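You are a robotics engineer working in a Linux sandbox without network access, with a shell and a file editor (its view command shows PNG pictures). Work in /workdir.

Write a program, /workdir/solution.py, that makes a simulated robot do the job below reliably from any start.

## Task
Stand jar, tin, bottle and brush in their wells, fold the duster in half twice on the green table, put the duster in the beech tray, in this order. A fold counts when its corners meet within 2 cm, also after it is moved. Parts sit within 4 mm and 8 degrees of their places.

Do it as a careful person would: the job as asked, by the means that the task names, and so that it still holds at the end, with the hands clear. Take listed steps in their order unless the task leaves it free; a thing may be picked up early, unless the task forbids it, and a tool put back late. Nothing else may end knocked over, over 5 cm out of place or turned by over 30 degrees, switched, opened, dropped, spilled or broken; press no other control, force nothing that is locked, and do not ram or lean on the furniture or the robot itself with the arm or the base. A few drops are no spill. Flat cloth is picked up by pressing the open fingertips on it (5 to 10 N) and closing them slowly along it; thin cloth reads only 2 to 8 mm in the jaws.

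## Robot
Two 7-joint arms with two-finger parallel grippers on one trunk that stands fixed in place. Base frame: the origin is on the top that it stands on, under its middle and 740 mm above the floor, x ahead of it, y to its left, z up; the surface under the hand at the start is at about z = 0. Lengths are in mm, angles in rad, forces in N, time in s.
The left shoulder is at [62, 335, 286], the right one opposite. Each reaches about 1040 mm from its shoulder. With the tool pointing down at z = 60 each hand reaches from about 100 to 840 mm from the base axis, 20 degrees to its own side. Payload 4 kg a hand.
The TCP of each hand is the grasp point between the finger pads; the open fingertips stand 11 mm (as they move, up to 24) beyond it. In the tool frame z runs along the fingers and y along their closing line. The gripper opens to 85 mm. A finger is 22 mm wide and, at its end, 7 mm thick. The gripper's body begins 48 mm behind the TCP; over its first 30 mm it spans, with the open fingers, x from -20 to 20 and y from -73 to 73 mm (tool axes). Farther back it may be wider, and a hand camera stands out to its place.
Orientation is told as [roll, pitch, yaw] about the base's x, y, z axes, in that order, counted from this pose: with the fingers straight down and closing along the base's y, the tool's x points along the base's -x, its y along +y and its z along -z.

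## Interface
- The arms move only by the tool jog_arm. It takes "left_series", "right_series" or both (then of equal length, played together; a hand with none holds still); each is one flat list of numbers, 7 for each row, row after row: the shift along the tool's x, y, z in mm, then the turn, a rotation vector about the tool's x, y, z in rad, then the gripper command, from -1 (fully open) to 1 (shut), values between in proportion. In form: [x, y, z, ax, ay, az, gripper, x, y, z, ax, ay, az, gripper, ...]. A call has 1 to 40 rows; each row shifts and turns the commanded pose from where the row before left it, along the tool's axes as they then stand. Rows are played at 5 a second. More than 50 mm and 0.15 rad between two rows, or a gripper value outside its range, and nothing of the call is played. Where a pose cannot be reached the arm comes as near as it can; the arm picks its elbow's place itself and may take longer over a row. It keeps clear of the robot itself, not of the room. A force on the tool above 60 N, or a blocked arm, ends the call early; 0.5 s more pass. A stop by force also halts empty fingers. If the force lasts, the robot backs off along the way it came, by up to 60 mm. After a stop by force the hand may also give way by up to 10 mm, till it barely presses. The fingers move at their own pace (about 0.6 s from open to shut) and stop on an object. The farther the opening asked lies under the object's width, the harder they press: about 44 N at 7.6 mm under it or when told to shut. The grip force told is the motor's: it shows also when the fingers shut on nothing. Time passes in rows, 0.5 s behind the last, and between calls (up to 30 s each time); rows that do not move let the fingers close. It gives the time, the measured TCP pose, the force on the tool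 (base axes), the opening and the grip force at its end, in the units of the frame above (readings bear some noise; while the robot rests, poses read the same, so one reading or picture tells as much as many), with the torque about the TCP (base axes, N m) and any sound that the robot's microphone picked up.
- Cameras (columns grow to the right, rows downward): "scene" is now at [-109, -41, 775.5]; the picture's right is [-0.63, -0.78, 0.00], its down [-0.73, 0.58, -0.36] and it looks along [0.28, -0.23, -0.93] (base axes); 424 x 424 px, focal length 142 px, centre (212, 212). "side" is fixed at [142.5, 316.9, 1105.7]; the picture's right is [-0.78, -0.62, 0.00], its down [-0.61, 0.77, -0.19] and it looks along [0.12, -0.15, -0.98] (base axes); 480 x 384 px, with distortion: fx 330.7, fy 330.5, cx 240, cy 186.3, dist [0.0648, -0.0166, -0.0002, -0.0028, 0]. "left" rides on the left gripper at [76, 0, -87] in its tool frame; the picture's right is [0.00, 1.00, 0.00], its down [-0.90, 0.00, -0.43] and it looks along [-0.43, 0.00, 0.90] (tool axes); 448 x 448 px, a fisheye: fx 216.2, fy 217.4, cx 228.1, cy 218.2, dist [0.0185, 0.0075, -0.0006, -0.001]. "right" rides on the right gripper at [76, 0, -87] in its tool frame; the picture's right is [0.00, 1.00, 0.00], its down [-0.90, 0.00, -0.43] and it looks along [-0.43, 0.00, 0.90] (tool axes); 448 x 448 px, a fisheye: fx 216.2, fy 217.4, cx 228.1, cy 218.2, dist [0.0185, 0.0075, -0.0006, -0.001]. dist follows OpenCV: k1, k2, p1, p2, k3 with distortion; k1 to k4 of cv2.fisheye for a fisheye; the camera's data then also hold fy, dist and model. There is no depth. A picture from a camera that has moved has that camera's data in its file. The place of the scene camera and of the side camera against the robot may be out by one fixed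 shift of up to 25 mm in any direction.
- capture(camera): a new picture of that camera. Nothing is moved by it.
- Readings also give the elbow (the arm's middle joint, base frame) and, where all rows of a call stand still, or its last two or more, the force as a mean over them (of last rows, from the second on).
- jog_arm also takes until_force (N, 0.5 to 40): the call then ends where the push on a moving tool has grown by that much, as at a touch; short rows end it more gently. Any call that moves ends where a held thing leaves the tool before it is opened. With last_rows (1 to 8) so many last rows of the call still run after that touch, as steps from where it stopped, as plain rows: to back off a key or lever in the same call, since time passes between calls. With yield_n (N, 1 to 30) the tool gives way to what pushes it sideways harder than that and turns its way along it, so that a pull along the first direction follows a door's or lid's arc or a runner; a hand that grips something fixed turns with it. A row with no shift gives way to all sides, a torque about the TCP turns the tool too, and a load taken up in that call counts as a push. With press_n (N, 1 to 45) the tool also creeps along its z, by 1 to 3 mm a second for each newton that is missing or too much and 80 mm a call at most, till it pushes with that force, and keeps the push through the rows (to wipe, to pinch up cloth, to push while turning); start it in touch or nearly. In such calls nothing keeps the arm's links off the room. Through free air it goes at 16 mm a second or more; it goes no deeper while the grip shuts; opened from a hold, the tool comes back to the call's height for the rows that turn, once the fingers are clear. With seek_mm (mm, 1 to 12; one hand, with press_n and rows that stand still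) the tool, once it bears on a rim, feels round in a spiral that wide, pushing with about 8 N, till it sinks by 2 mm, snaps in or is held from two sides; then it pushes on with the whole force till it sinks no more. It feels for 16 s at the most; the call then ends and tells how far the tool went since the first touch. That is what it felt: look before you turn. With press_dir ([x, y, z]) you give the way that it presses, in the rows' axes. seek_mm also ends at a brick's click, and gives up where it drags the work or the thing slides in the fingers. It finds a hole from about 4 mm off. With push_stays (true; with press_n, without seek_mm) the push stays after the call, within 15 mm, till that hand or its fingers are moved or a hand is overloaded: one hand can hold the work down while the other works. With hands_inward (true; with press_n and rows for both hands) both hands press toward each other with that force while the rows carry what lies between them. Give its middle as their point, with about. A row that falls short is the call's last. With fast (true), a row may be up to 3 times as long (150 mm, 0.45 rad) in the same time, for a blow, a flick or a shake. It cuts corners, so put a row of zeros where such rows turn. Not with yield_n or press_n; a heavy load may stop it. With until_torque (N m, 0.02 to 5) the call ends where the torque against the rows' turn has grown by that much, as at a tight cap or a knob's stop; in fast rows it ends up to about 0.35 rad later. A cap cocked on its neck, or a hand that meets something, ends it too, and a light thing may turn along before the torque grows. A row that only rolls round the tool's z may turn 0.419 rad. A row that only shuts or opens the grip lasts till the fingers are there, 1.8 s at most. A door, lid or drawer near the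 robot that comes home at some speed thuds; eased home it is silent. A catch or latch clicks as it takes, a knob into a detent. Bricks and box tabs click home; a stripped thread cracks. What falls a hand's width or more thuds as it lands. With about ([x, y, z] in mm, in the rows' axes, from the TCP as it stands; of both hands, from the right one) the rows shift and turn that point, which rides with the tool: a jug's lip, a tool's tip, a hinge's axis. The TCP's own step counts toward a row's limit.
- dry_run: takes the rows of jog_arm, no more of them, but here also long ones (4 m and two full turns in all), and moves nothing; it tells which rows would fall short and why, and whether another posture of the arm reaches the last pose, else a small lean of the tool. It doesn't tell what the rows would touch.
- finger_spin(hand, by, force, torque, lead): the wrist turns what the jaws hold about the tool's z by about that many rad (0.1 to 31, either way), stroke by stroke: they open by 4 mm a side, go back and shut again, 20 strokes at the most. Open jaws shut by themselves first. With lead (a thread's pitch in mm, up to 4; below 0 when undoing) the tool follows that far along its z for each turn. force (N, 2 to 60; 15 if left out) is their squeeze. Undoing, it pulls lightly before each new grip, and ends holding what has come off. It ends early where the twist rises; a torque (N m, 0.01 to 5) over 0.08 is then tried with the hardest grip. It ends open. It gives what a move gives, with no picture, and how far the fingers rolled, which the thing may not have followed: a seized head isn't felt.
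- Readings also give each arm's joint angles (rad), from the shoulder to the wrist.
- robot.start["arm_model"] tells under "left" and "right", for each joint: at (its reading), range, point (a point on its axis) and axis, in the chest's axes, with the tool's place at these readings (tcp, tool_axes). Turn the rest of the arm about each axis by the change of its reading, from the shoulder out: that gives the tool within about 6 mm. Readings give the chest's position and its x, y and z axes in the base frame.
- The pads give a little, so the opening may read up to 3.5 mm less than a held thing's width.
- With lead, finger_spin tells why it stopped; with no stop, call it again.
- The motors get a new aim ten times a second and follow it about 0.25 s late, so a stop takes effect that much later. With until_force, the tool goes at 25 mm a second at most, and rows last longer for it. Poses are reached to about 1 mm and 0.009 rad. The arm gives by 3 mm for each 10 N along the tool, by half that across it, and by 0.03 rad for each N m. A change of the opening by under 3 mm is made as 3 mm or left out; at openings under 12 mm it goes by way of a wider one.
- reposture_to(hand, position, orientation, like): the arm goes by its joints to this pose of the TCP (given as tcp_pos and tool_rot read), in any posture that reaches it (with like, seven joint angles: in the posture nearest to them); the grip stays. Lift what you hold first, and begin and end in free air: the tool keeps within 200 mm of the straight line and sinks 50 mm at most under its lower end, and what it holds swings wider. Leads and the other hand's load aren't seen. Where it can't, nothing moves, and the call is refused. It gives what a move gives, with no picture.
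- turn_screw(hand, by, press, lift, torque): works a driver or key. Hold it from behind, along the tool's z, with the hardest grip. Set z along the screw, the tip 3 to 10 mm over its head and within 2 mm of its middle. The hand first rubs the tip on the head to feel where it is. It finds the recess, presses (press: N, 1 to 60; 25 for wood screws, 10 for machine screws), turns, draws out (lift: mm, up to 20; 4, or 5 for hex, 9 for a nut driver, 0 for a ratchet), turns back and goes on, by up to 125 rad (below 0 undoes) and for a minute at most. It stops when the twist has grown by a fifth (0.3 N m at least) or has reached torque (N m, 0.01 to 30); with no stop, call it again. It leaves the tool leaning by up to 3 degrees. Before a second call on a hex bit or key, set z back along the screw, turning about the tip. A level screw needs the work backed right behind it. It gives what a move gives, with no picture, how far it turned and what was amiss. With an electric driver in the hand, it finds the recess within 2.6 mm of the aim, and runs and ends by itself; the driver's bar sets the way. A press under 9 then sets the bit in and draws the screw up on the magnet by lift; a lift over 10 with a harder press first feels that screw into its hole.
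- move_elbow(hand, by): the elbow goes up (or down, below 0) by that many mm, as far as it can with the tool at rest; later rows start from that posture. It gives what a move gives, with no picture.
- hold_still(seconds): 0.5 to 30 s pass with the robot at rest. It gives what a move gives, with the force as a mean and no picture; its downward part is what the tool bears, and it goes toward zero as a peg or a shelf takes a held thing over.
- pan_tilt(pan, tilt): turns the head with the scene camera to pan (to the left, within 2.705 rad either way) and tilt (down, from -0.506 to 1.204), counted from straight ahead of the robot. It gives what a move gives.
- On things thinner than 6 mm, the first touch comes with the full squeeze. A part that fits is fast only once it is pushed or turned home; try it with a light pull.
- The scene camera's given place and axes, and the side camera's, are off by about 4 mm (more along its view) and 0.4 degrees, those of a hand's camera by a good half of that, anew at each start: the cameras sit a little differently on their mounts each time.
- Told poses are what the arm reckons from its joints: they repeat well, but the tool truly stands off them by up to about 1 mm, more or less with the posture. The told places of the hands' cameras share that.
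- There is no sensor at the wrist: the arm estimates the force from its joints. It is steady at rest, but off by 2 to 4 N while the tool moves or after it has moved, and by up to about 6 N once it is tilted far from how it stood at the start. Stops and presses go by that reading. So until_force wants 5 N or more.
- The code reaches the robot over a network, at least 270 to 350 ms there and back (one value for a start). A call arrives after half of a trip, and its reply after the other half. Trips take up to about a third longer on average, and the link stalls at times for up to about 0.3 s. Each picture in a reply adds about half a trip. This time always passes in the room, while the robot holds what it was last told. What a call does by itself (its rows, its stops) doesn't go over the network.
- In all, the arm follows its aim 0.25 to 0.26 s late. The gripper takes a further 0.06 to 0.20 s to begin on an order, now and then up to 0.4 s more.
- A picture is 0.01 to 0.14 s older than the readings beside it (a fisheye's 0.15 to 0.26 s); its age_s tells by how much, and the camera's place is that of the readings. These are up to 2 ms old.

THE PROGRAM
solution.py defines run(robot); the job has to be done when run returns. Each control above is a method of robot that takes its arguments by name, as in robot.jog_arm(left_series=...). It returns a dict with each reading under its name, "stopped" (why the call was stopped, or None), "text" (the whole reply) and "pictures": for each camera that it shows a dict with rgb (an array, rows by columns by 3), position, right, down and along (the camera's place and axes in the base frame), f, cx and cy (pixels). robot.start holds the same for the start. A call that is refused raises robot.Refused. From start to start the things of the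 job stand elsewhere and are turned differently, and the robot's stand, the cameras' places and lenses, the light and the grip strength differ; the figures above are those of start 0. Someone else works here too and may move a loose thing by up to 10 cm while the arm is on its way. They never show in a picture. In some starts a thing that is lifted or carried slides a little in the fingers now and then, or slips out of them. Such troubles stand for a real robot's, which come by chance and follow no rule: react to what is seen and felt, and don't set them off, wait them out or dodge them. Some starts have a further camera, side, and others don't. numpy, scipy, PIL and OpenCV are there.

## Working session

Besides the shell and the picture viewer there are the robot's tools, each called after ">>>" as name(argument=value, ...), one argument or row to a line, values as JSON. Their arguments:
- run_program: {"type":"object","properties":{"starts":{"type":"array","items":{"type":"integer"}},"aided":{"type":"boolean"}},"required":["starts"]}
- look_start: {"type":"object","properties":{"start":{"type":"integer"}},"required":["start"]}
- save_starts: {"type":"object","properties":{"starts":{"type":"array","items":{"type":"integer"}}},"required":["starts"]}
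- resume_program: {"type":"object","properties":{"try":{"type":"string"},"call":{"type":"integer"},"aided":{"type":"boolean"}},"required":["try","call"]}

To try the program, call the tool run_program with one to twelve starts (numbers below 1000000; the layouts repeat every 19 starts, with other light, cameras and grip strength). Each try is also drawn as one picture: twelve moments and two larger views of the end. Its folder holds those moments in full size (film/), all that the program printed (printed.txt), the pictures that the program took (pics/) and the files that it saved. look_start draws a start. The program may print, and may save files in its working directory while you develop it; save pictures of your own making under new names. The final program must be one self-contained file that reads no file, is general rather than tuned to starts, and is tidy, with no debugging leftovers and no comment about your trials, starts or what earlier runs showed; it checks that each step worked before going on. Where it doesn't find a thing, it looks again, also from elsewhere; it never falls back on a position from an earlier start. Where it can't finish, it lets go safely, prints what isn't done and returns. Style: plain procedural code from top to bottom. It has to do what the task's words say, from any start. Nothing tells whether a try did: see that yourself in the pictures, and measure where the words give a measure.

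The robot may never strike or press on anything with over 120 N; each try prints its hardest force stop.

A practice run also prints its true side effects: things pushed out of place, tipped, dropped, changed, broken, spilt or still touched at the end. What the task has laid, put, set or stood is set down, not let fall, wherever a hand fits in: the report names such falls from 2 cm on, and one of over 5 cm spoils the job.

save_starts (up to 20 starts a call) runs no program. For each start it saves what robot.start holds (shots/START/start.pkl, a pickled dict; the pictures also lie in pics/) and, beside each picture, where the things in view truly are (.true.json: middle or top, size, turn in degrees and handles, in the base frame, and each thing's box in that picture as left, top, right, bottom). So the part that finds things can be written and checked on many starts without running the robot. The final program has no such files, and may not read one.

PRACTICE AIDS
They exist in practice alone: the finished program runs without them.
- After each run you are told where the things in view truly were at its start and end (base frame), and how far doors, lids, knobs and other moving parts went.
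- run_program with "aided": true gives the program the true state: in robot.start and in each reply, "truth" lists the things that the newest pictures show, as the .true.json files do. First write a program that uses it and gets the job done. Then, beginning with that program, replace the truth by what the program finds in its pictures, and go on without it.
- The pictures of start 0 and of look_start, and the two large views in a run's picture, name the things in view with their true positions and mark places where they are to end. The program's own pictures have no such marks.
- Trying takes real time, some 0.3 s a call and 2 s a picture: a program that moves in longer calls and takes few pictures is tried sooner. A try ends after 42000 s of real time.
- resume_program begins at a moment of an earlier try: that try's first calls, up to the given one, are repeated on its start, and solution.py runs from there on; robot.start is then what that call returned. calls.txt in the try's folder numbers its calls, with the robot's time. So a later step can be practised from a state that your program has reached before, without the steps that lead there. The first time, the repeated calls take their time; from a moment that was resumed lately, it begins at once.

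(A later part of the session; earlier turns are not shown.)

```bash
cd /workdir && cat src/d_vision.py src/e_survey.py
```

```text
# ---------------------------------------------------------------- cameras

# The felt's red, green and blue against its green, as logarithms.
FELT_COLOUR = np.array([-0.245, 0.0, -0.175])


def project(view, points):
    """The pixels (column, row) of points of the base frame."""
    x, y, z = np.moveaxis((np.asarray(points, float) - view["position"]) @ view["axes"], -1, 0)
    if view.get("model") == "fisheye":
        radius = np.hypot(x, y) + 1e-9
        angle = np.arctan2(radius, z)
        scale = angle * np.polyval([*view["dist"][::-1], 1], np.minimum(angle, 1.5) ** 2) / radius
    else:
        scale = 1 / np.maximum(z, 1e-3)
    return np.stack([view["f"] * x * scale + view["cx"], view.get("fy", view["f"]) * y * scale + view["cy"]], -1)


def sample(image, pixels):
    """The image's values at these pixels; 0 outside it."""
    flat = np.clip(pixels, -9, 9999).reshape(-1, 2).astype(np.float32)
    padded = np.zeros(((len(flat) // 1024 + 1) * 1024, 2), np.float32)
    padded[:len(flat)] = flat
    values = cv2.remap(image, padded.reshape(-1, 1024, 2), None, cv2.INTER_LINEAR)
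    return values.reshape(len(padded), *image.shape[2:])[:len(flat)].reshape(pixels.shape[:-1] + image.shape[2:])


def make_view(picture, camera):
    """A picture with its camera's data, and a mask of the part that the robot does not hide."""
    view = dict(picture, camera=camera, position=np.array(picture["position"], float),
                axes=Rotation.from_matrix(np.stack([picture[k] for k in ("right", "down", "along")], 1)).as_matrix(),
                rgb=np.asarray(picture["rgb"])[..., :3].astype(np.float32))
    rows, columns = view["rgb"].shape[:2]
    free = np.zeros((rows, columns), np.uint8)
    free[2:-2, 2:-2] = 1
    if camera in HANDS:
        row, column = np.mgrid[:rows, :columns]
        free[np.hypot(row - view["cy"], column - view["cx"]) > 1.1 * view["f"]] = 0
        low, aside = (row - view["cy"]) / view["f"], np.abs(column - view["cx"]) / view["f"]
        between_fingers = (aside < opening_of(camera) / 270 - 0.02) & (low < 0.5)
        free[(low > 0.07 + 0.6 * np.maximum(aside - 0.55, 0)) & ~between_fingers] = 0
        view["tool"] = pose_of(camera)[1]
        view["position"] += view["tool"] @ scene.get((camera, "mount"), np.zeros(3))
    balls = [(ball[:3], ball[3]) for ball in MAST if camera in HANDS]
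    for hand in HANDS:
        balls += list(zip(*arm_balls(hand, pose_of(hand))))[:9 if hand == camera else None]
    for middle, radius in balls:
        way = middle - view["position"]
        if way @ view["axes"][:, 2] > 1.5 * radius:
            rim = circle_edges(middle, unit(way), 1.15 * radius)[:, 0]
            cv2.fillConvexPoly(free, np.clip(project(view, rim), -3000, 3000).astype(np.int32), 0)
    view["free"] = free.astype(np.float32)
    raw = view["rgb"]
    if "table" in scene:
        balance_colours(view)
    view.update(colours_of(view["rgb"]))
    # Where blue cloth is overexposed, only its red tells it from white.
    lack_of_red = np.minimum(*(rgb[..., 2] - rgb[..., 0] for rgb in (raw, view["rgb"])))
    view["blue"] = np.maximum(view["blue"], above(raw[..., 2], 240, 5) * above(lack_of_red, 20, 10)).astype(np.float32)
    return view


def balance_colours(view):
    """Take the camera's colour cast out of a view, going by the felt."""
    points = grid(scene["table"][0], 750, 10).reshape(-1, 3)
    points = points[(box_distance(points, scene["table"]) < -50) & (unit(points - view["position"])[:, 2] < -0.6)]
    pixels = project(view, points)
    logs = np.log(sample(view["rgb"], pixels[sample(view["free"], pixels) > 0.9]) + 6)
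    casts = logs - logs[:, 1:2] - FELT_COLOUR
    casts = casts[norm(casts) < 0.25]
    if len(casts) > 400:
        scene[view["camera"], "cast"] = np.median(casts, 0)
    view["rgb"] = np.maximum((view["rgb"] + 6) * np.exp(-scene.get((view["camera"], "cast"), 0.0)) - 6, 0).astype(np.float32)


def capture(camera):
    return make_view(arm["robot"].capture(camera=camera)["pictures"][camera], camera)


def above(value, limit, softness):
    """A soft step from 0 to 1 where the value passes the limit."""
    return 0.5 + 0.5 * np.tanh((value - limit) / softness)


def colours_of(rgb):
    """For each colour that matters here, how surely (0 to 1) each pixel shows it."""
    red, light, blue = np.moveaxis(np.log(rgb + 6), -1, 0)
    red, blue = red - light, blue - light
    plain = above(red, -0.09, 0.04) * above(-red, -0.2, 0.06) * above(blue, -0.33, 0.08) * above(-blue, -0.1, 0.05)
    return {"felt": above(-red, 0.14, 0.07) * above(-blue, -0.05, 0.06) * above(blue - red, -0.1, 0.1),
            "wood": above(red, 0.04, 0.07) * above(red - blue, 0.25, 0.1),
            "blue": above(blue, 0.1, 0.06) * above(blue - red, 0.25, 0.1),
            "red": above(red, 0.5, 0.15) * above(red + blue, 0.4, 0.15),
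            "yellow": above(-blue - 1.6 * red, 0.22, 0.1) * above(red, -0.06, 0.04) * above(light, 4.3, 0.2),
            "amber": above(red, 0.3, 0.1) * above(-red - blue, -0.45, 0.15) * above(-light, -4.9, 0.2),
            "pale": plain * above(light, 4.65, 0.15),
            "black": plain * above(-light, -4.7, 0.15),
            "dark": above(-light, -4.45, 0.2)}


def look_at(target, distance, hands=HANDS, slant=0.0, side=None, spin=None):
    """Take a picture with a hand's camera this far from the target.

    As nearly as the arm can, it looks down at this slant, from this side, with the hand spun this far.
    """
    facings, leans, sides = (a.ravel() for a in np.meshgrid(np.arange(20) * np.pi / 10, [0.0, 0.1, 0.2, 0.35, 0.55, 0.75],
                                                            np.arange(12) * np.pi / 6))
    best = None
    for hand in hands:
        bearing = angle_of(target - SHOULDER[hand])
        axes = tool_axes(bearing + facings, leans[:, None] * heading(bearing + sides))
        poses = target - axes[..., 2] * distance - axes @ CAMERA_AT, axes
        points, spins = in_base(poses, np.concatenate([hand_hull(85), arm[hand, "load"]])), wrap(facings)
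        costs = (3 * pose_cost(hand, poses) + np.abs(leans - slant)
                 + tight(np.minimum(things_gap(points), points[..., 2].min(-1)), 15, 30)
                 + 0.03 * np.abs(spins - to_polar(hand, pose_of(hand))[5]) + norm(poses[0] - pose_of(hand)[0]) / 5000
                 + (0.1 * spins ** 2 if spin is None else 0.5 * np.abs(spins - spin))
                 + (0 if side is None else 0.2 * np.abs(wrap(bearing + sides - side))))
        index = np.argmin(costs)
        if best is None or costs[index] < best[0]:
            best = costs[index], hand, (poses[0][index], axes[index])
    cost, hand, pose = best
    if cost > 4:
        raise Trouble("no camera can be brought there")
    go(hand, pose, opening=None if len(arm[hand, "load"]) else 85.0)
    return capture(hand)


def grid(middle, half, step, z=0.0):
    """Points of a level square; the first index runs along x, the second along y."""
    steps = np.arange(-half, half + step / 2, step)
    return at_height(np.stack(np.meshgrid(middle[0] + steps, middle[1] + steps, indexing="ij"), -1), z)


def seen_from_above(views, points, *colours, spread=0):
    """How surely these points show each colour, as a mean over the views that see them; 0 where none does."""
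    total, weights = 0.0, 0.0
    for view in views:
        pixels, way = project(view, points), points - view["position"]
        weight = sample(view["free"], pixels) * (view["f"] * unit(way)[..., 2] / norm(way)) ** 4
        images = [ndimage.maximum_filter(view[colour], 1 + 2 * spread) for colour in colours]
        total, weights = total + np.array([sample(image, pixels) for image in images]) * weight, weights + weight
    return total / (weights + 1e-6)


def inside(along, beside, length, width, step=4.0):
    """1 inside a rectangle and 0 outside it, with a soft edge."""
    return (np.clip((length / 2 - np.abs(along)) / step + 0.5, 0, 1)
            * np.clip((width / 2 - np.abs(beside)) / step + 0.5, 0, 1))


def best_match(maps, points, areas, reach, angles, allowed=True):
    """Slide and turn a pattern, one area for each map, to where the maps' means over the areas are greatest."""
    step = points[1, 0, 0] - points[0, 0, 0]
    offsets = grid((0, 0), step * math.ceil(reach / step), step)
    best = (-np.inf, None, None)
    for angle in angles:
        kernels = areas(offsets @ heading(angle), offsets @ across(heading(angle)))
        score = sum(cv2.filter2D(values.astype(np.float32), -1, (kernel / kernel.sum()).astype(np.float32),
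                                 borderType=cv2.BORDER_CONSTANT) for values, kernel in zip(maps, kernels)) / len(maps)
        score = np.where(allowed, score, -1)
        index = np.unravel_index(np.argmax(score), score.shape)
        if score[index] > best[0]:
            best = float(score[index]), points[index], float(angle)
    return best


def circle_edges(middle, axis, radius):
    """Points round a circle, and its direction at each."""
    first = unit(np.cross(axis, [0.3, 0.5, 0.8]))
    angles = np.linspace(0, 2 * np.pi, int(1.5 * radius) + 8, endpoint=False)[:, None]
    spokes = np.cos(angles) * first + np.sin(angles) * np.cross(axis, first)
    return np.stack([middle + radius * spokes, np.cross(axis, spokes)], 1)


def box_edges(box, z):
    """Points round a level rectangle, and its direction at each."""
    middle, angle, length, width = box
    edges = []
    for quarter, (long, wide) in enumerate([(length, width), (width, length)] * 2):
        way = heading(angle + quarter * np.pi / 2)
        edges += [(at_height(middle, z) + way * s + across(way) * wide / 2, way) for s in np.arange(2 - long / 2, long / 2, 4)]
    return np.array(edges)


def snap(view, edges, pivot, reach, swing=0.0, rise=False):
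    """Shift a thing's edges, and turn them about the pivot, until they lie on steps of colour.

    Gives the mean contrast across the edges, the shift and the turn.
    """
    edges = edges[sample(view["free"], project(view, edges[:, 0])) > 0.9]
    if len(edges) < 12:
        return 0.0, np.zeros(3), 0.0
    rays = edges[:, 0] - view["position"]
    sideways = unit(np.cross(edges[:, 1], rays)) * norm(rays)[:, None] / view["f"]
    sides = edges[:, 0] - pivot + np.array([sideways, -sideways])
    image = cv2.GaussianBlur(np.sqrt(view["rgb"]), (0, 0), 0.6)

    def contrast(shifts, angle):
        values = sample(image, project(view, sides @ turn(UP * angle).T + pivot + shifts[:, None, None]))
        return np.log1p(norm(values[:, 0] - values[:, 1])).mean(-1)

    shifts = grid((0, 0), reach, 1.0).reshape(-1, 3)
    angles = np.linspace(-swing, swing, 1 + 2 * math.ceil(swing * norm(sides).max() / 2))
    table = np.array([contrast(shifts, angle) for angle in angles])
    row, column = np.unravel_index(np.argmax(table), table.shape)
    start, scale = np.r_[shifts[column], angles[row]], np.array([1, 1, 2.0 * rise, 0.01 * (swing > 0)])
    fit = minimize(lambda p: -contrast((start + p * scale)[None, :3], start[3] + p[3] * scale[3])[0], np.zeros(4),
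                   method="Nelder-Mead", options=dict(initial_simplex=np.eye(5, 4), xatol=0.03, fatol=1e-4))
    found = start + fit.x * scale
    return -fit.fun, found[:3], found[3]


# ---------------------------------------------------------------- the table and what stands on it

TABLE_SIZE, TABLE_BORDER = (1400.0, 800.0), 25.0
HOLDER_SIZE, HOLDER_TOP, WELL_FLOOR = (205.0, 68.0), 28.0, 8.0
BOARD_SIZE, BOARD_TOP = (210.0, 100.0), 8.0
TRAY_SIZE, TRAY_TOP, TRAY_FLOOR = (205.0, 205.0), 26.0, 4.0

# The four things from foot to top, as bands: (height at its start, at its end, radius at its start, at its end, colour).
BANDS = {"jar": [(0, 41, 23, 23, "pale"), (41, 54, 22, 22, "black")],
         "tin": [(0, 19, 19, 19, "yellow"), (19, 43, 19, 19, "pale"), (43, 60, 19, 19, "yellow"), (60, 69, 18, 18, "pale")],
         "bottle": [(0, 18, 15, 15, "amber"), (18, 46, 15, 15, "pale"), (46, 56, 15, 15, "amber"),
                    (56, 68, 15, 8, "amber"), (68, 84, 9, 9, "black")],
         "brush": [(0, 52, 11, 11, "red"), (52, 63, 9, 9, None), (63, 84, 9, 12, "pale"), (84, 90, 12, 10, "pale")]}
RADIUS = {name: bands[0][2] for name, bands in BANDS.items()}
HEIGHT = {name: bands[-1][1] for name, bands in BANDS.items()}
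WELL_AT = {"jar": -69.9, "tin": -14.7, "bottle": 33.8, "brush": 77.2}


def find_table(views, angles):
    """Fit the table's felt into the views."""
    length, width = np.array(TABLE_SIZE) - 2 * TABLE_BORDER
    points = grid((0, 0), 1300, 10)
    felt, wood = seen_from_above(views, points, "felt", "wood")
    score, middle, angle = best_match([felt - wood], points, lambda a, b: [inside(a, b, length, width, 10)], 790, angles)
    if score < 0.3:
        raise Trouble("the green table is not in view")
    scene["table"] = middle, angle, *TABLE_SIZE


def keep_box(name, match, size, height, least):
    score, middle, angle = match
    if score < least:
        raise Trouble(f"the {name} is not in view")
    scene["solids"][name] = (at_height(middle), angle, *size), height


def move_holder(middle, angle):
    """Note the holder's place, and that of the things in it."""
    filled = [name for name in BANDS if in_well(name)]
    scene["solids"]["holder"] = (at_height(middle), angle, *HOLDER_SIZE), HOLDER_TOP
    for name in filled:
        keep_item(name, well_of(name), UP)


def find_holder(views, middle, half):
    """Find the holder: a wooden bar with four dark wells, with felt round it."""
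    def areas(along, beside):
        wells = sum(np.clip((RADIUS[name] - np.hypot(along - at, beside)) / 3 + 0.5, 0, 1) for name, at in WELL_AT.items())
        top = inside(along, beside, *HOLDER_SIZE)
        return top - wells, wells, inside(along, beside, *np.add(HOLDER_SIZE, 30)) - top

    points = grid(middle, half, 3, HOLDER_TOP)
    felt, wood, dark = seen_from_above(views, points, "felt", "wood", "dark")
    filled = any(in_well(name) for name in BANDS)
    angles = scene["solids"]["holder"][0][1] + np.radians(np.arange(-40, 41, 4)) if filled else np.radians(np.arange(0, 360, 4))
    score, middle, angle = best_match([wood * (1 - dark), dark * (1 - felt), felt], points, areas, 130, angles)
    if score < (0.4 if filled else 0.5):
        raise Trouble("the holder is not in view")
    move_holder(middle, angle)


def find_board(views, middle, half):
    """Find the board: a pale top with a narrow wooden rim."""
    def areas(along, beside):
        top, whole = inside(along, beside, *np.subtract(BOARD_SIZE, 10)), inside(along, beside, *BOARD_SIZE)
        return top, whole - top, inside(along, beside, *np.add(BOARD_SIZE, 24)) - whole

    points = grid(middle, half, 3, BOARD_TOP)
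    felt, wood, pale = seen_from_above(views, points, "felt", "wood", "pale")
    match = best_match([pale - felt, wood, felt], points, areas, 135, np.radians(np.arange(0, 180, 3)))
    keep_box("board", match, BOARD_SIZE, BOARD_TOP, 0.4)


def find_tray(views, middle, half):
    """Find the tray: a square of light wood with felt, the duster or the table's border round it."""
    def areas(along, beside):
        whole = inside(along, beside, *TRAY_SIZE)
        return whole, inside(along, beside, *np.add(TRAY_SIZE, 24)) - whole

    points = grid(middle, half, 3, TRAY_TOP - 6)
    felt, wood, pale, dark, blue = seen_from_above(views, points, "felt", "wood", "pale", "dark", "blue")
    depth = -box_distance(points, scene["table"])
    maps = np.minimum(wood + pale, 1) * (1 - dark) - felt, np.where(depth < TABLE_BORDER + 10, 0.7, np.minimum(felt + blue, 1))
    match = best_match(maps, points, areas, 165, np.radians(np.arange(0, 90, 2)), depth > 70)
    keep_box("tray", match, TRAY_SIZE, TRAY_TOP, 0.55)


def largest_part(mask):
    labels, count = ndimage.label(mask)
    return labels == 1 + np.argmax(np.bincount(labels.ravel(), minlength=count + 2)[1:])


def find_duster(views, middle, half):
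    """Find the box that holds the duster: the largest blue patch on the table."""
    points = grid(middle, half, 5, 15)
    blue = (seen_from_above(views, points, "blue")[0] > 0.5) & (box_distance(points, scene["table"]) < 0)
    blue = largest_part(ndimage.binary_closing(blue & (feet_gap(points) > 5), iterations=3))
    if blue.sum() < 200:
        raise Trouble("the duster is not in view")
    centre, size, degrees = cv2.minAreaRect(points[blue][:, :2].astype(np.float32))
    scene["solids"]["duster"] = (at_height(centre), math.radians(degrees), *size), 80.0


def well_of(name):
    middle, angle = scene["solids"]["holder"][0][:2]
    return at_height(middle + heading(angle) * WELL_AT[name], WELL_FLOOR)


def fit_holder(view, reach=8.0, rise=False):
    """Fit the holder's rim and its empty wells to a close view. Gives the contrast, the middle of its top and its angle."""
    box = scene["solids"]["holder"][0]
    edges = [circle_edges(at_height(well_of(name), HOLDER_TOP), UP, RADIUS[name] + 1) for name in BANDS if not in_well(name)]
    middle = at_height(box[0], HOLDER_TOP)
    contrast, shift, angle = snap(view, np.concatenate(edges + [box_edges(box, HOLDER_TOP)]), middle, reach, reach / 130, rise)
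    return contrast, middle + shift, box[1] + angle


def ground(points, margin=0.0):
    """The height of what a thing would rest on at these points, leaving the wells aside."""
    under = [box_distance(points, scene["solids"][name][0]) < margin for name in ("holder", "board", "tray")]
    return np.select(under, [HOLDER_TOP, BOARD_TOP, TRAY_FLOOR], 0.0)


def lying_foot(name, middles, axis):
    """The middle of the thing's foot when it lies along the axis with its middle over these points."""
    under = [ground(middles + axis * s * HEIGHT[name]) for s in (-0.35, 0, 0.35)]
    return at_height(middles, np.maximum(under[1], (under[0] + under[2]) / 2) + RADIUS[name]) - axis * HEIGHT[name] / 2


def in_well(name):
    return name in scene and scene[name][1][2] > 0.9 and norm((scene[name][0] - well_of(name))[:2]) < 7


def keep_item(name, foot, axis):
    """Note where a thing stands or lies: the middle of its foot, and the way to its top."""
    scene[name] = foot, axis
    width, lying = 2 * RADIUS[name], axis[2] < 0.5
    box = foot + axis * HEIGHT[name] / 2, angle_of(axis), HEIGHT[name] if lying else width, width
    scene["solids"][name] = box, foot[2] + (RADIUS[name] if lying else HEIGHT[name])


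def item_scores(name, views, feet, axis):
    """How well (0 to 1) the views show the thing's colours on it and not beside it, were its foot at these places."""
    bands = [band for band in BANDS[name] if band[4]]
    totals, weights = ({band[4]: 0.0 for band in bands} for _ in range(2))
    top, top_radius = feet + axis * HEIGHT[name], bands[-1][3]
    for view in views:
        way = view["position"] - (feet + top) / 2
        along = unit(way) @ axis
        toward = unit(unit(way) - axis * along[:, None])
        side = np.cross(axis, toward)
        spokes = np.array([toward + side, toward * 1.4, toward - side]) / 1.4
        beyond = top + 7 * axis - toward * (top_radius + 5) * along[:, None]
        patches = [([top + spokes * top_radius * s for s in (-0.7, 0.7)],
                    [beyond, top + side * (top_radius + 6), top - side * (top_radius + 6)],
                    bands[-1][4], np.maximum(along, 0) ** 2)]
        for low, high, wide, narrow, colour in bands:
            on = [feet + axis * (low + (high - low) * s) + spokes * (wide + (narrow - wide) * s) for s in (0.25, 0.75)]
            off = [feet + axis * (low + high) / 2 + side * (wide + 6) * s for s in (-1, 1)] + [beyond] * (high == HEIGHT[name])
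            patches.append((on, off, colour, (1 - along ** 2) * (high - low) / 20))
        for on, off, colour, size in patches:
            on = np.concatenate(on)
            pixels = project(view, on)
            weight = sample(view["free"], pixels) * size * (400 / norm(way)) ** 4
            weight *= (on[..., 2] > HOLDER_TOP) | (box_distance(on, scene["solids"]["holder"][0]) > 0)
            spill = sample(view[colour], project(view, off)).mean(0)
            totals[colour] += np.sum(sample(view[colour], pixels) * weight, 0) * (1 - 0.6 * spill)
            weights[colour] += np.sum(weight, 0)
    return np.prod([totals[colour] / (weights[colour] + 0.2) + 0.01 for colour in totals], 0) ** (1 / len(totals))


def find_item(name, views, middle, half):
    """Find one of the four things, standing or lying."""
    points = grid(middle, half, 4).reshape(-1, 3)
    points = points[(box_distance(points, scene["table"]) < 10) & (feet_gap(points) > 15)]
    for other in BANDS:
        if other != name and other in scene:
            points = points[box_distance(points, scene["solids"][other][0]) > 0]
    feet = at_height(points, np.where(norm((points - well_of(name))[:, :2]) < 12, WELL_FLOOR, ground(points, 6.0)))
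    scores = item_scores(name, views, feet, UP)
    best = scores.max(), feet[np.argmax(scores)], UP
    middles = feet + UP * RADIUS[name]
    likely = np.prod(seen_from_above(views, middles, *{band[4] for band in BANDS[name] if band[4]}, spread=7), 0)
    middles = middles[np.argsort(-likely)[:600]]
    for axis in heading(np.radians(np.arange(0, 360, 10))):
        feet = lying_foot(name, middles, axis)
        scores = item_scores(name, views, feet, axis)
        if scores.max() > best[0]:
            best = scores.max(), feet[np.argmax(scores)], axis
    if best[0] < 0.3:
        raise Trouble(f"the {name} is not in view")
    keep_item(name, *best[1:])
    return best[0]


def fit_item(name, view, reach=8.0):
    """Fit the thing's outline and bands to a close view. Gives the contrast, its foot and its axis."""
    foot, axis = scene[name]
    heights, radii = np.array([[band[:2], band[2:4]] for band in BANDS[name]], float).transpose(1, 0, 2).reshape(2, -1)
    middle = foot + axis * HEIGHT[name] / 2
    edges = [circle_edges(foot + axis * z, axis, r) for z, r in sorted(set(zip(heights, radii)))]
    side = np.cross(axis, unit(middle - view["position"]))
    if norm(side) > 0.35:
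        edges += [[(foot + axis * z + sign * unit(side) * np.interp(z, heights, radii), axis)
                   for z in np.arange(2, HEIGHT[name], 3)] for sign in (-1, 1)]
    edges = np.concatenate(edges)
    sight = edges[:, :1] + unit(view["position"] - edges[:, :1]) * np.arange(2, 100, 2)[:, None] - foot
    hidden = norm(np.cross(sight, axis)) < np.interp(sight @ axis, heights, radii, left=0, right=0) - 0.3
    sunk = (edges[:, 0, 2] < HOLDER_TOP) & (box_distance(edges[:, 0], scene["solids"]["holder"][0]) < 0)
    contrast, shift, angle = snap(view, edges[~hidden.any(1) & ~sunk], middle, reach, 0.25 * (axis[2] < 0.5))
    axis = turn(UP * angle) @ axis
    return contrast, middle + shift - axis * HEIGHT[name] / 2, axis


def sweep_table():
    """Pictures of all of the table that the hands can reach."""
    views = []
    for hand in HANDS:
        outermost = to_polar(hand, scene["park"][hand])[0]
        for bearing in np.linspace(-SIDE[hand] * 0.9, min(1.3, abs(outermost)) * SIDE[hand], 3):
            pose = from_polar(hand, [bearing, 370, 400, -0.15, 0, 0])
            if box_distance(pose[0], scene["table"]) < 60:
                go(hand, pose, opening=85.0)
                views.append(capture(hand))
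    return views


def survey():
    """Find everything on the table."""
    views = sweep_table()
    find_table(views, scene["table"][1] + np.radians(np.arange(-3, 3.1, 0.75)))
    middle = scene["table"][0]
    for find in (find_holder, find_board, find_tray, find_duster):
        find(views, middle, 750)
    board = scene["solids"]["board"][0][0]
    for hand in HANDS[::-1]:
        views.append(look_at(board + UP * 30, 320, slant=0.55, side=angle_of(SHOULDER[hand] - board)))
    loose = [name for name in ("tin", "brush", "jar", "bottle") if not in_well(name)]
    for name in loose:
        scene.pop(name, None)
    for name in loose:
        find_item(name, views, middle, 750)
        scene[name, "views"] = views


def begin(robot):
    """Take in the state at the start and bring both arms to their parks."""
    arm.clear()
    scene.clear()
    arm["robot"], scene["solids"] = robot, {}
    note(robot.start)
    for hand in HANDS:
        arm[hand, "opening"], arm[hand, "load"], arm[hand, "missed"] = 85.0, NO_LOAD, []
    views = [make_view(picture, camera) for camera, picture in robot.start["pictures"].items() if camera != "side"]
    find_table(views, np.radians(np.arange(0, 180, 1.5)))
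    choose_parks()
    for hand in sorted(HANDS, key=lambda h: -SIDE[h] * pose_of(h)[0][1]):
        reposture(hand, scene["park"][hand])
```

```bash
cd /workdir && cat src/f_items.py
```

```text
# ---------------------------------------------------------------- jar, tin, bottle and brush

UPRIGHT = turn(np.arange(24)[:, None] * np.pi / 12 * UP)
CARRYING_STEP = 15.0


def look_at_holder(hand, spin=None):
    """Look straight down on the holder and fit it. Gives the view, the middle of its top and its angle."""
    for _ in range(3):
        middle = at_height(scene["solids"]["holder"][0][0], HOLDER_TOP)
        view = look_at(middle, 240, [hand], spin=spin)
        contrast, found, angle = fit_holder(view, rise=True)
        print("holder", round(contrast, 2), (found - middle).round(1))  # DEBUG
        if contrast > 0.9 and abs(found[2] - HOLDER_TOP) < 12:
            move_holder(found, angle)
            return view, found, angle
        find_holder([view], middle, 270)
    raise Trouble("the holder cannot be made out")


def calibrate(hand):
    """Find how the hand's camera sits on its mount, from two opposite views of the holder."""
    if (hand, "mount") in scene:
        return
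    looks = [look_at_holder(hand, spin) for spin in (-1.4, 1.4)]
    terms = [np.c_[view["tool"], -np.eye(3, 2)] for view, _, _ in looks] + [0.05 * np.eye(3, 5)]
    targets = [UP * HOLDER_TOP - found for _, found, _ in looks] + [np.zeros(3)]
    solution = np.linalg.lstsq(np.concatenate(terms), np.concatenate(targets), rcond=None)[0]
    print("mount", hand, solution.round(1))  # DEBUG
    if norm(solution[:3]) > 12:
        raise Trouble("the two views of the holder do not agree")
    scene[hand, "mount"] = solution[:3]
    move_holder(solution[3:], looks[0][2] + wrap(looks[1][2] - looks[0][2]) / 2)


def item_hull(name, grip):
    """Points round the thing in the tool's frame, when it is held with this grip."""
    points = [circle_edges(UP * z, UP, RADIUS[name])[::3, 0] for z in (0, HEIGHT[name] / 2, HEIGHT[name])]
    return (np.concatenate(points) - grip[0]) @ grip[1]


def lying_frames(axes, sign):
    """The frames of a lying thing: x up or down, z toward its top."""
    return np.stack([sign * UP + 0 * axes, sign * np.cross(axes, UP), axes], -1)


def grips_of(name, leans):
    """Ways to take the thing as it is: the tool's pose in the thing's own frame, the frames it may count in, a cost."""
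    axis, radius = scene[name][1], RADIUS[name]
    if axis[2] > 0.5:
        return [(tip_pose(UP * (27 + 11 * abs(pitch)), tool_axes(0.0, (pitch, 0, 0)), 2 * radius), UPRIGHT, 2 * abs(pitch))
                for pitch in (0.0, -0.2, 0.2, -0.4, 0.4)]
    return [(tip_pose(np.array([-sign * (radius - spare - 11 * math.sin(abs(lean))), 0, 0.43 * HEIGHT[name]]),
                      tool_axes(0.0, (sign * (np.pi / 2 - lean), 0, 0)), 2 * radius),
             lying_frames(axis[None], sign), 0.3 * abs(lean - np.mean(leans)) + (spare - 3) / 10)
            for sign in (-1, 1) for lean in leans for spare in (3, 8, 11) if spare + 5 * abs(lean) < radius]


def grip_pose(foot, frames, grip):
    return foot + frames @ grip[0], frames @ grip[1]


def grip_cost(hand, name, poses, opening):
    """How hard it is to stand at these poses round the thing with the fingers this far open."""
    points = in_base(poses, hand_hull(opening))
    spin = wrap(facing_of(poses[1]) - angle_of(poses[0] - SHOULDER[hand]))
    return (pose_cost(hand, poses) + tight(things_gap(points, (name, "board", "holder")), 3, 16) + 0.02 * spin ** 2
            + tight(things_gap(points, set(scene["solids"]) - {"board", "holder"}), 0.5, 3)
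            + tight(points[..., 16:, 2].min(-1), 5, 15))


def free_spots(name):
    """Places on the felt with room round them, from which a hand can take the thing on to its well."""
    spots = grid(scene[name][0], 400, 40).reshape(-1, 3)
    spots = spots[(things_gap(spots[:, None], (name,)) > 80) & (ground(spots) == 0)
                  & (box_distance(spots, scene["table"]) < -90) & (feet_gap(spots) > 110)]
    costs = []
    for hand in HANDS:
        ends = np.concatenate([spots, well_of(name)[None]]) + UP * 50
        cost = pose_cost(hand, (ends, tool_axes(angle_of(ends - SHOULDER[hand]))))
        costs.append(cost[:-1] + cost[-1])
    costs = np.min(costs, 0) + norm(spots - scene[name][0]) / 1500
    return [(spots[index], costs[index]) for index in np.argsort(costs)[:25]]


def plan_move(name, hands, goals, lying=False):
    """The easiest way to take the thing and stand or lay it on one of the goals (place, cost)."""
    best = {"cost": np.inf}
    for hand in hands:
        for grip, frames, extra in grips_of(name, np.arange(-0.4, 0.41, 0.2) if lying else np.arange(0.4, 1.11, 0.1)):
            takes = grip_pose(scene[name][0], frames, grip)
            take_costs = grip_cost(hand, name, takes, 2 * RADIUS[name] + 22) + extra + 0.1 * ((hand, "mount") not in scene)
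            take = np.argmin(take_costs)
            for place, place_cost in goals:
                if take_costs[take] + place_cost >= best["cost"]:
                    break
                foot, ends = place, UPRIGHT
                if lying:
                    axis = across(unit(at_height(place - SHOULDER[hand]))) * SIDE[hand]
                    foot, ends = lying_foot(name, place, axis), lying_frames(axis[None], frames[0, 2, 0])
                put_costs = grip_cost(hand, name, grip_pose(foot, ends, grip), 2 * RADIUS[name] + 14)
                if take_costs[take] + place_cost + put_costs.min() < best["cost"]:
                    best = dict(cost=take_costs[take] + place_cost + put_costs.min(), hand=hand, grip=grip, foot=foot,
                                take=(takes[0][take], takes[1][take]), frame=ends[np.argmin(put_costs)])
    return best


def well_cost(name):
    """How hard the standing thing's well is to get at, with the best hand and grip."""
    return min(extra + grip_cost(hand, name, grip_pose(well_of(name), frames, grip), 2 * RADIUS[name] + 14).min()
               for hand in HANDS for grip, frames, extra in grips_of(name, ()))


def plan_for(name, hands=HANDS):
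    """Into the well if that can be done; else upright onto the felt; else laid so that it can be set upright next."""
    standing = scene[name][1][2] > 0.5
    plans = [dict(plan_move(name, hands, [(well_of(name), 0.0)]), to_well=True)] if standing else []
    if not standing or plans[0]["cost"] > 1:
        detour = 1 + well_cost(name) if standing else 0
        plans.append(plan_move(name, hands, [(spot, cost + detour) for spot, cost in free_spots(name)]))
    if not standing and plans[0]["cost"] > 1.2:
        plans.append(plan_move(name, hands, [(spot, cost + 1) for spot, cost in free_spots(name)], lying=True))
    return min(plans, key=lambda option: option["cost"])


def nudge_item(name, hand):
    """Push a lying thing along its axis, with shut fingers, until there is room round it."""
    foot, axis = scene[name]
    middle, options = foot + axis * HEIGHT[name] / 2, []
    for way, aside, length in itertools.product((axis, -axis), (-5, 0, 5), range(30, 181, 15)):
        first = at_height(middle - way * (HEIGHT[name] / 2 + 18) + across(way) * aside, BOARD_TOP + 4)
        tips = first + way * np.linspace(0, length + 18, 10)[:, None]
        end = middle + way * (length + np.linspace(-0.5, 0.5, 5)[:, None] * HEIGHT[name])
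        room = min(things_gap(at_height(end, HOLDER_TOP / 2), (name,)), feet_gap(end).min() - 60, -box_distance(end, scene["table"]).max())
        for quarter in range(4):
            poses = tip_pose(tips, tool_axes(np.full(len(tips), angle_of(way) + quarter * np.pi / 2)), 8.0)
            cost = grip_cost(hand, name, poses, 8.0).max() + tight(room - RADIUS[name], 15, 30) + length / 300 + abs(aside) / 50
            options.append((cost, list(zip(*poses))))
    cost, poses = min(options, key=lambda option: option[0])
    print("nudge", name, round(cost, 2), poses[0][0].round(), poses[-1][0].round())  # DEBUG
    if cost > 4 or axis[2] > 0.5:
        raise Trouble(f"no hand can get at the {name}")
    go(hand, shifted(poses[0], UP * 90), opening=8.0)
    if move(hand, poses[0], until_force=8):
        move(hand, poses[-1], until_force=8)
    move(hand, shifted(pose_of(hand), UP * 110))
    scene["surveyed"] = False


def look_at_item(name, hand):
    """Look straight down on the thing and note exactly where it is."""
    foot, axis = scene[name]
    middle = foot + axis * HEIGHT[name] / 2
    view = look_at(at_height(middle, scene["solids"][name][1]), 210, [hand])
    score = find_item(name, scene[name, "views"] + [view], middle, 24)
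    contrast, foot, axis = fit_item(name, view)
    print("top", name, round(score, 2), round(contrast, 2), (foot + axis * HEIGHT[name] / 2).round(1), axis.round(2))  # DEBUG
    if contrast < 0.4:
        raise Trouble(f"the {name} is not where it was")
    keep_item(name, foot, axis)


def pick_item(name, plan):
    """Take the thing, after a last look at it from between the fingers."""
    hand, take, width = plan["hand"], plan["take"], 2 * RADIUS[name]
    standing = scene[name][1][2] > 0.5
    go(hand, shifted(take, -take[1][:, 2] * (HEIGHT[name] - 10 if standing else 60)), opening=min(width + 36, 85.0))
    view = capture(hand)
    contrast, foot, axis = fit_item(name, view)
    score = item_scores(name, [view], foot[None], axis)[0]
    print("near", name, round(score, 2), round(contrast, 2), (foot - scene[name][0]).round(1))  # DEBUG
    if contrast + score < (1.1 if standing else 0.7) or norm(np.cross(foot - scene[name][0], axis)) > 6.5:
        raise Trouble(f"the {name} is not where it was")
    if not move(hand, take, opening=width + 22, until_force=8):
        if norm(pose_of(hand)[0] - take[0]) > 7:
            raise Trouble(f"the fingers met something on their way to the {name}")
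        move(hand, shifted(pose_of(hand), UP * 2))
    set_opening(hand, width - 8, 3)
    print("held", name, opening_of(hand), arm["readings"][hand + "_finger_force"])  # DEBUG
    if abs(opening_of(hand) - width + 1) > 4:
        raise Trouble(f"the {name} is not in the fingers")
    arm[hand, "load"] = item_hull(name, plan["grip"])
    del scene["solids"][name], scene[name]


def check_hold(name, hand):
    if opening_of(hand) < 2 * RADIUS[name] - 5.5:
        raise Trouble(f"the {name} has slipped out of the fingers")


def foot_height(plan):
    """How high the foot of the held thing is."""
    position, axes = pose_of(plan["hand"])
    return (position - axes @ plan["grip"][1].T @ plan["grip"][0])[2]


def release_item(name, hand, foot, axis):
    """Let go of the thing and rise clear of it."""
    set_opening(hand, 2 * RADIUS[name] + 14, 2)
    arm[hand, "load"] = NO_LOAD
    keep_item(name, foot, axis)
    move(hand, shifted(pose_of(hand), UP * HEIGHT[name]))


def set_on_felt(name, plan):
    hand, put = plan["hand"], grip_pose(plan["foot"], plan["frame"], plan["grip"])
    go(hand, shifted(put, UP * 25), lowest=put[0][2] + 25, step=CARRYING_STEP)
    check_hold(name, hand)
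    move(hand, shifted(put, -UP * 6), until_force=5)
    print("stood", round(foot_height(plan), 1))  # DEBUG
    release_item(name, hand, plan["foot"], plan["frame"][:, 2])


def stand_in_well(name, plan):
    """Lower the held thing into its well, feeling for the well if it meets the rim."""
    hand = plan["hand"]
    for attempt in range(4):
        before = scene["solids"]["holder"][0][0]
        confirmed = attempt > 0 and norm((look_at_holder(hand)[1] - before)[:2]) < 4
        frames = turn(UP * scene["solids"]["holder"][0][1]) @ UPRIGHT
        puts = grip_pose(well_of(name), frames, plan["grip"])
        inward = unit(at_height(scene["solids"]["holder"][0][0] - well_of(name)))
        frame = frames[np.argmin(grip_cost(hand, name, puts, 2 * RADIUS[name] + 14) - 0.15 * frames[..., 0] @ inward)]
        over = shifted(grip_pose(well_of(name), frame, plan["grip"]), UP * 42)
        go(hand, over, lowest=over[0][2], step=CARRYING_STEP)
        check_hold(name, hand)
        contrast, middle, _ = fit_holder(capture(hand), 4.0)
        shift = norm((middle - scene["solids"]["holder"][0][0])[:2])
        print("over", name, round(contrast, 2), (middle - scene["solids"]["holder"][0][0]).round(1))  # DEBUG
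        if (contrast < 0.6 or shift > 3) and not confirmed:
            continue
        move(hand, shifted(over, -UP * 48), until_force=7)
        height = foot_height(plan)
        print("down", round(height, 1), arm["readings"][hand + "_contact_force"])  # DEBUG
        if height > HOLDER_TOP - 5:
            move(hand, *[pose_of(hand)] * 3, press_n=10, seek_mm=5, press_dir=(-UP @ pose_of(hand)[1]).tolist())
            print("seek", round(foot_height(plan), 1), arm["readings"][hand + "_contact_force"])  # DEBUG
        elif height > WELL_FLOOR + 2:
            move(hand, shifted(pose_of(hand), UP * (WELL_FLOOR - 4 - height)), until_force=10)
        check_hold(name, hand)
        if foot_height(plan) < max(HOLDER_TOP - 10, height - 12):
            release_item(name, hand, well_of(name), UP)
            return
        move(hand, over)
    raise Trouble(f"the {name} does not go into its well")


def check_well(name, hand):
    """Look whether the thing stands in its well."""
    view = look_at_holder(hand)[0]
    contrast, foot, _ = fit_item(name, view)
    print("well", name, round(contrast, 2), (foot - well_of(name)).round(1))  # DEBUG
    if contrast < 0.4 or norm(foot - well_of(name)) > 6.5:
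        del scene[name]
        raise Trouble(f"the {name} is not seen in its well")


def move_item(name):
    """Take the thing one step on: into its well, upright onto the felt, or out of a tight place."""
    hand = plan_for(name)["hand"]
    calibrate(hand)
    look_at_item(name, hand)
    plan = plan_for(name, [hand])
    print("plan", name, hand, round(plan["cost"], 2), plan.get("to_well"), lean_of(plan["take"][1]).round(2))  # DEBUG
    if plan["cost"] > 4:
        nudge_item(name, hand)
    elif plan.get("to_well"):
        pick_item(name, plan)
        stand_in_well(name, plan)
        check_well(name, hand)
    else:
        pick_item(name, plan)
        set_on_felt(name, plan)
        scene[name, "views"] = [look_at(scene["solids"][name][0][0], 280, [hand], slant=0.55)]


def free_hands():
    """Set down what the hands hold, open them and lift them clear."""
    for hand in HANDS:
        if arm[hand, "opening"] < 50 and opening_of(hand) > 0.5:
            if len(arm[hand, "load"]) and opening_of(hand) > arm[hand, "opening"] + 2.5:
                points = in_base(pose_of(hand), np.concatenate([arm[hand, "load"], hand_hull(60)]))
                shifts = grid((0, 0), 160, 20).reshape(-1, 3)
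                lowered = points - UP * points[:, 2].min() + shifts[:, None]
                clear = (things_gap(lowered) > 10) & (box_distance(lowered[:, 0], scene["table"]) < -50)
                move(hand, shifted(pose_of(hand), UP * max(0, 110 - points[:, 2].min())))
                move(hand, shifted(pose_of(hand), shifts[np.argmin(norm(shifts) + 1000 * ~clear)]))
            move(hand, shifted(pose_of(hand), -UP * max(pose_of(hand)[0][2] - 24, 0)), until_force=6)
        arm[hand, "load"] = NO_LOAD
        if arm[hand, "opening"] < 85:
            set_opening(hand, min(opening_of(hand) + 20, 85.0), 2)
        if pose_of(hand)[0][2] < 150:
            move(hand, (at_height(pose_of(hand)[0], 160), pose_of(hand)[1]))


def stand_in_wells():
    """Stand the four things in their wells, in their order."""
    failures = 0
    for _ in range(24):
        try:
            if not scene.get("surveyed"):
                survey()
                scene["surveyed"] = True
            waiting = [name for name in BANDS if not in_well(name)]
            if not waiting:
                return
            move_item(waiting[0])
        except Trouble as trouble:
            failures, scene["surveyed"] = failures + 1, False
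            print(f"Looking again: {trouble}.")
            free_hands()
            if failures > 8:
                break
    raise Trouble("not all four things could be stood in their wells")
```

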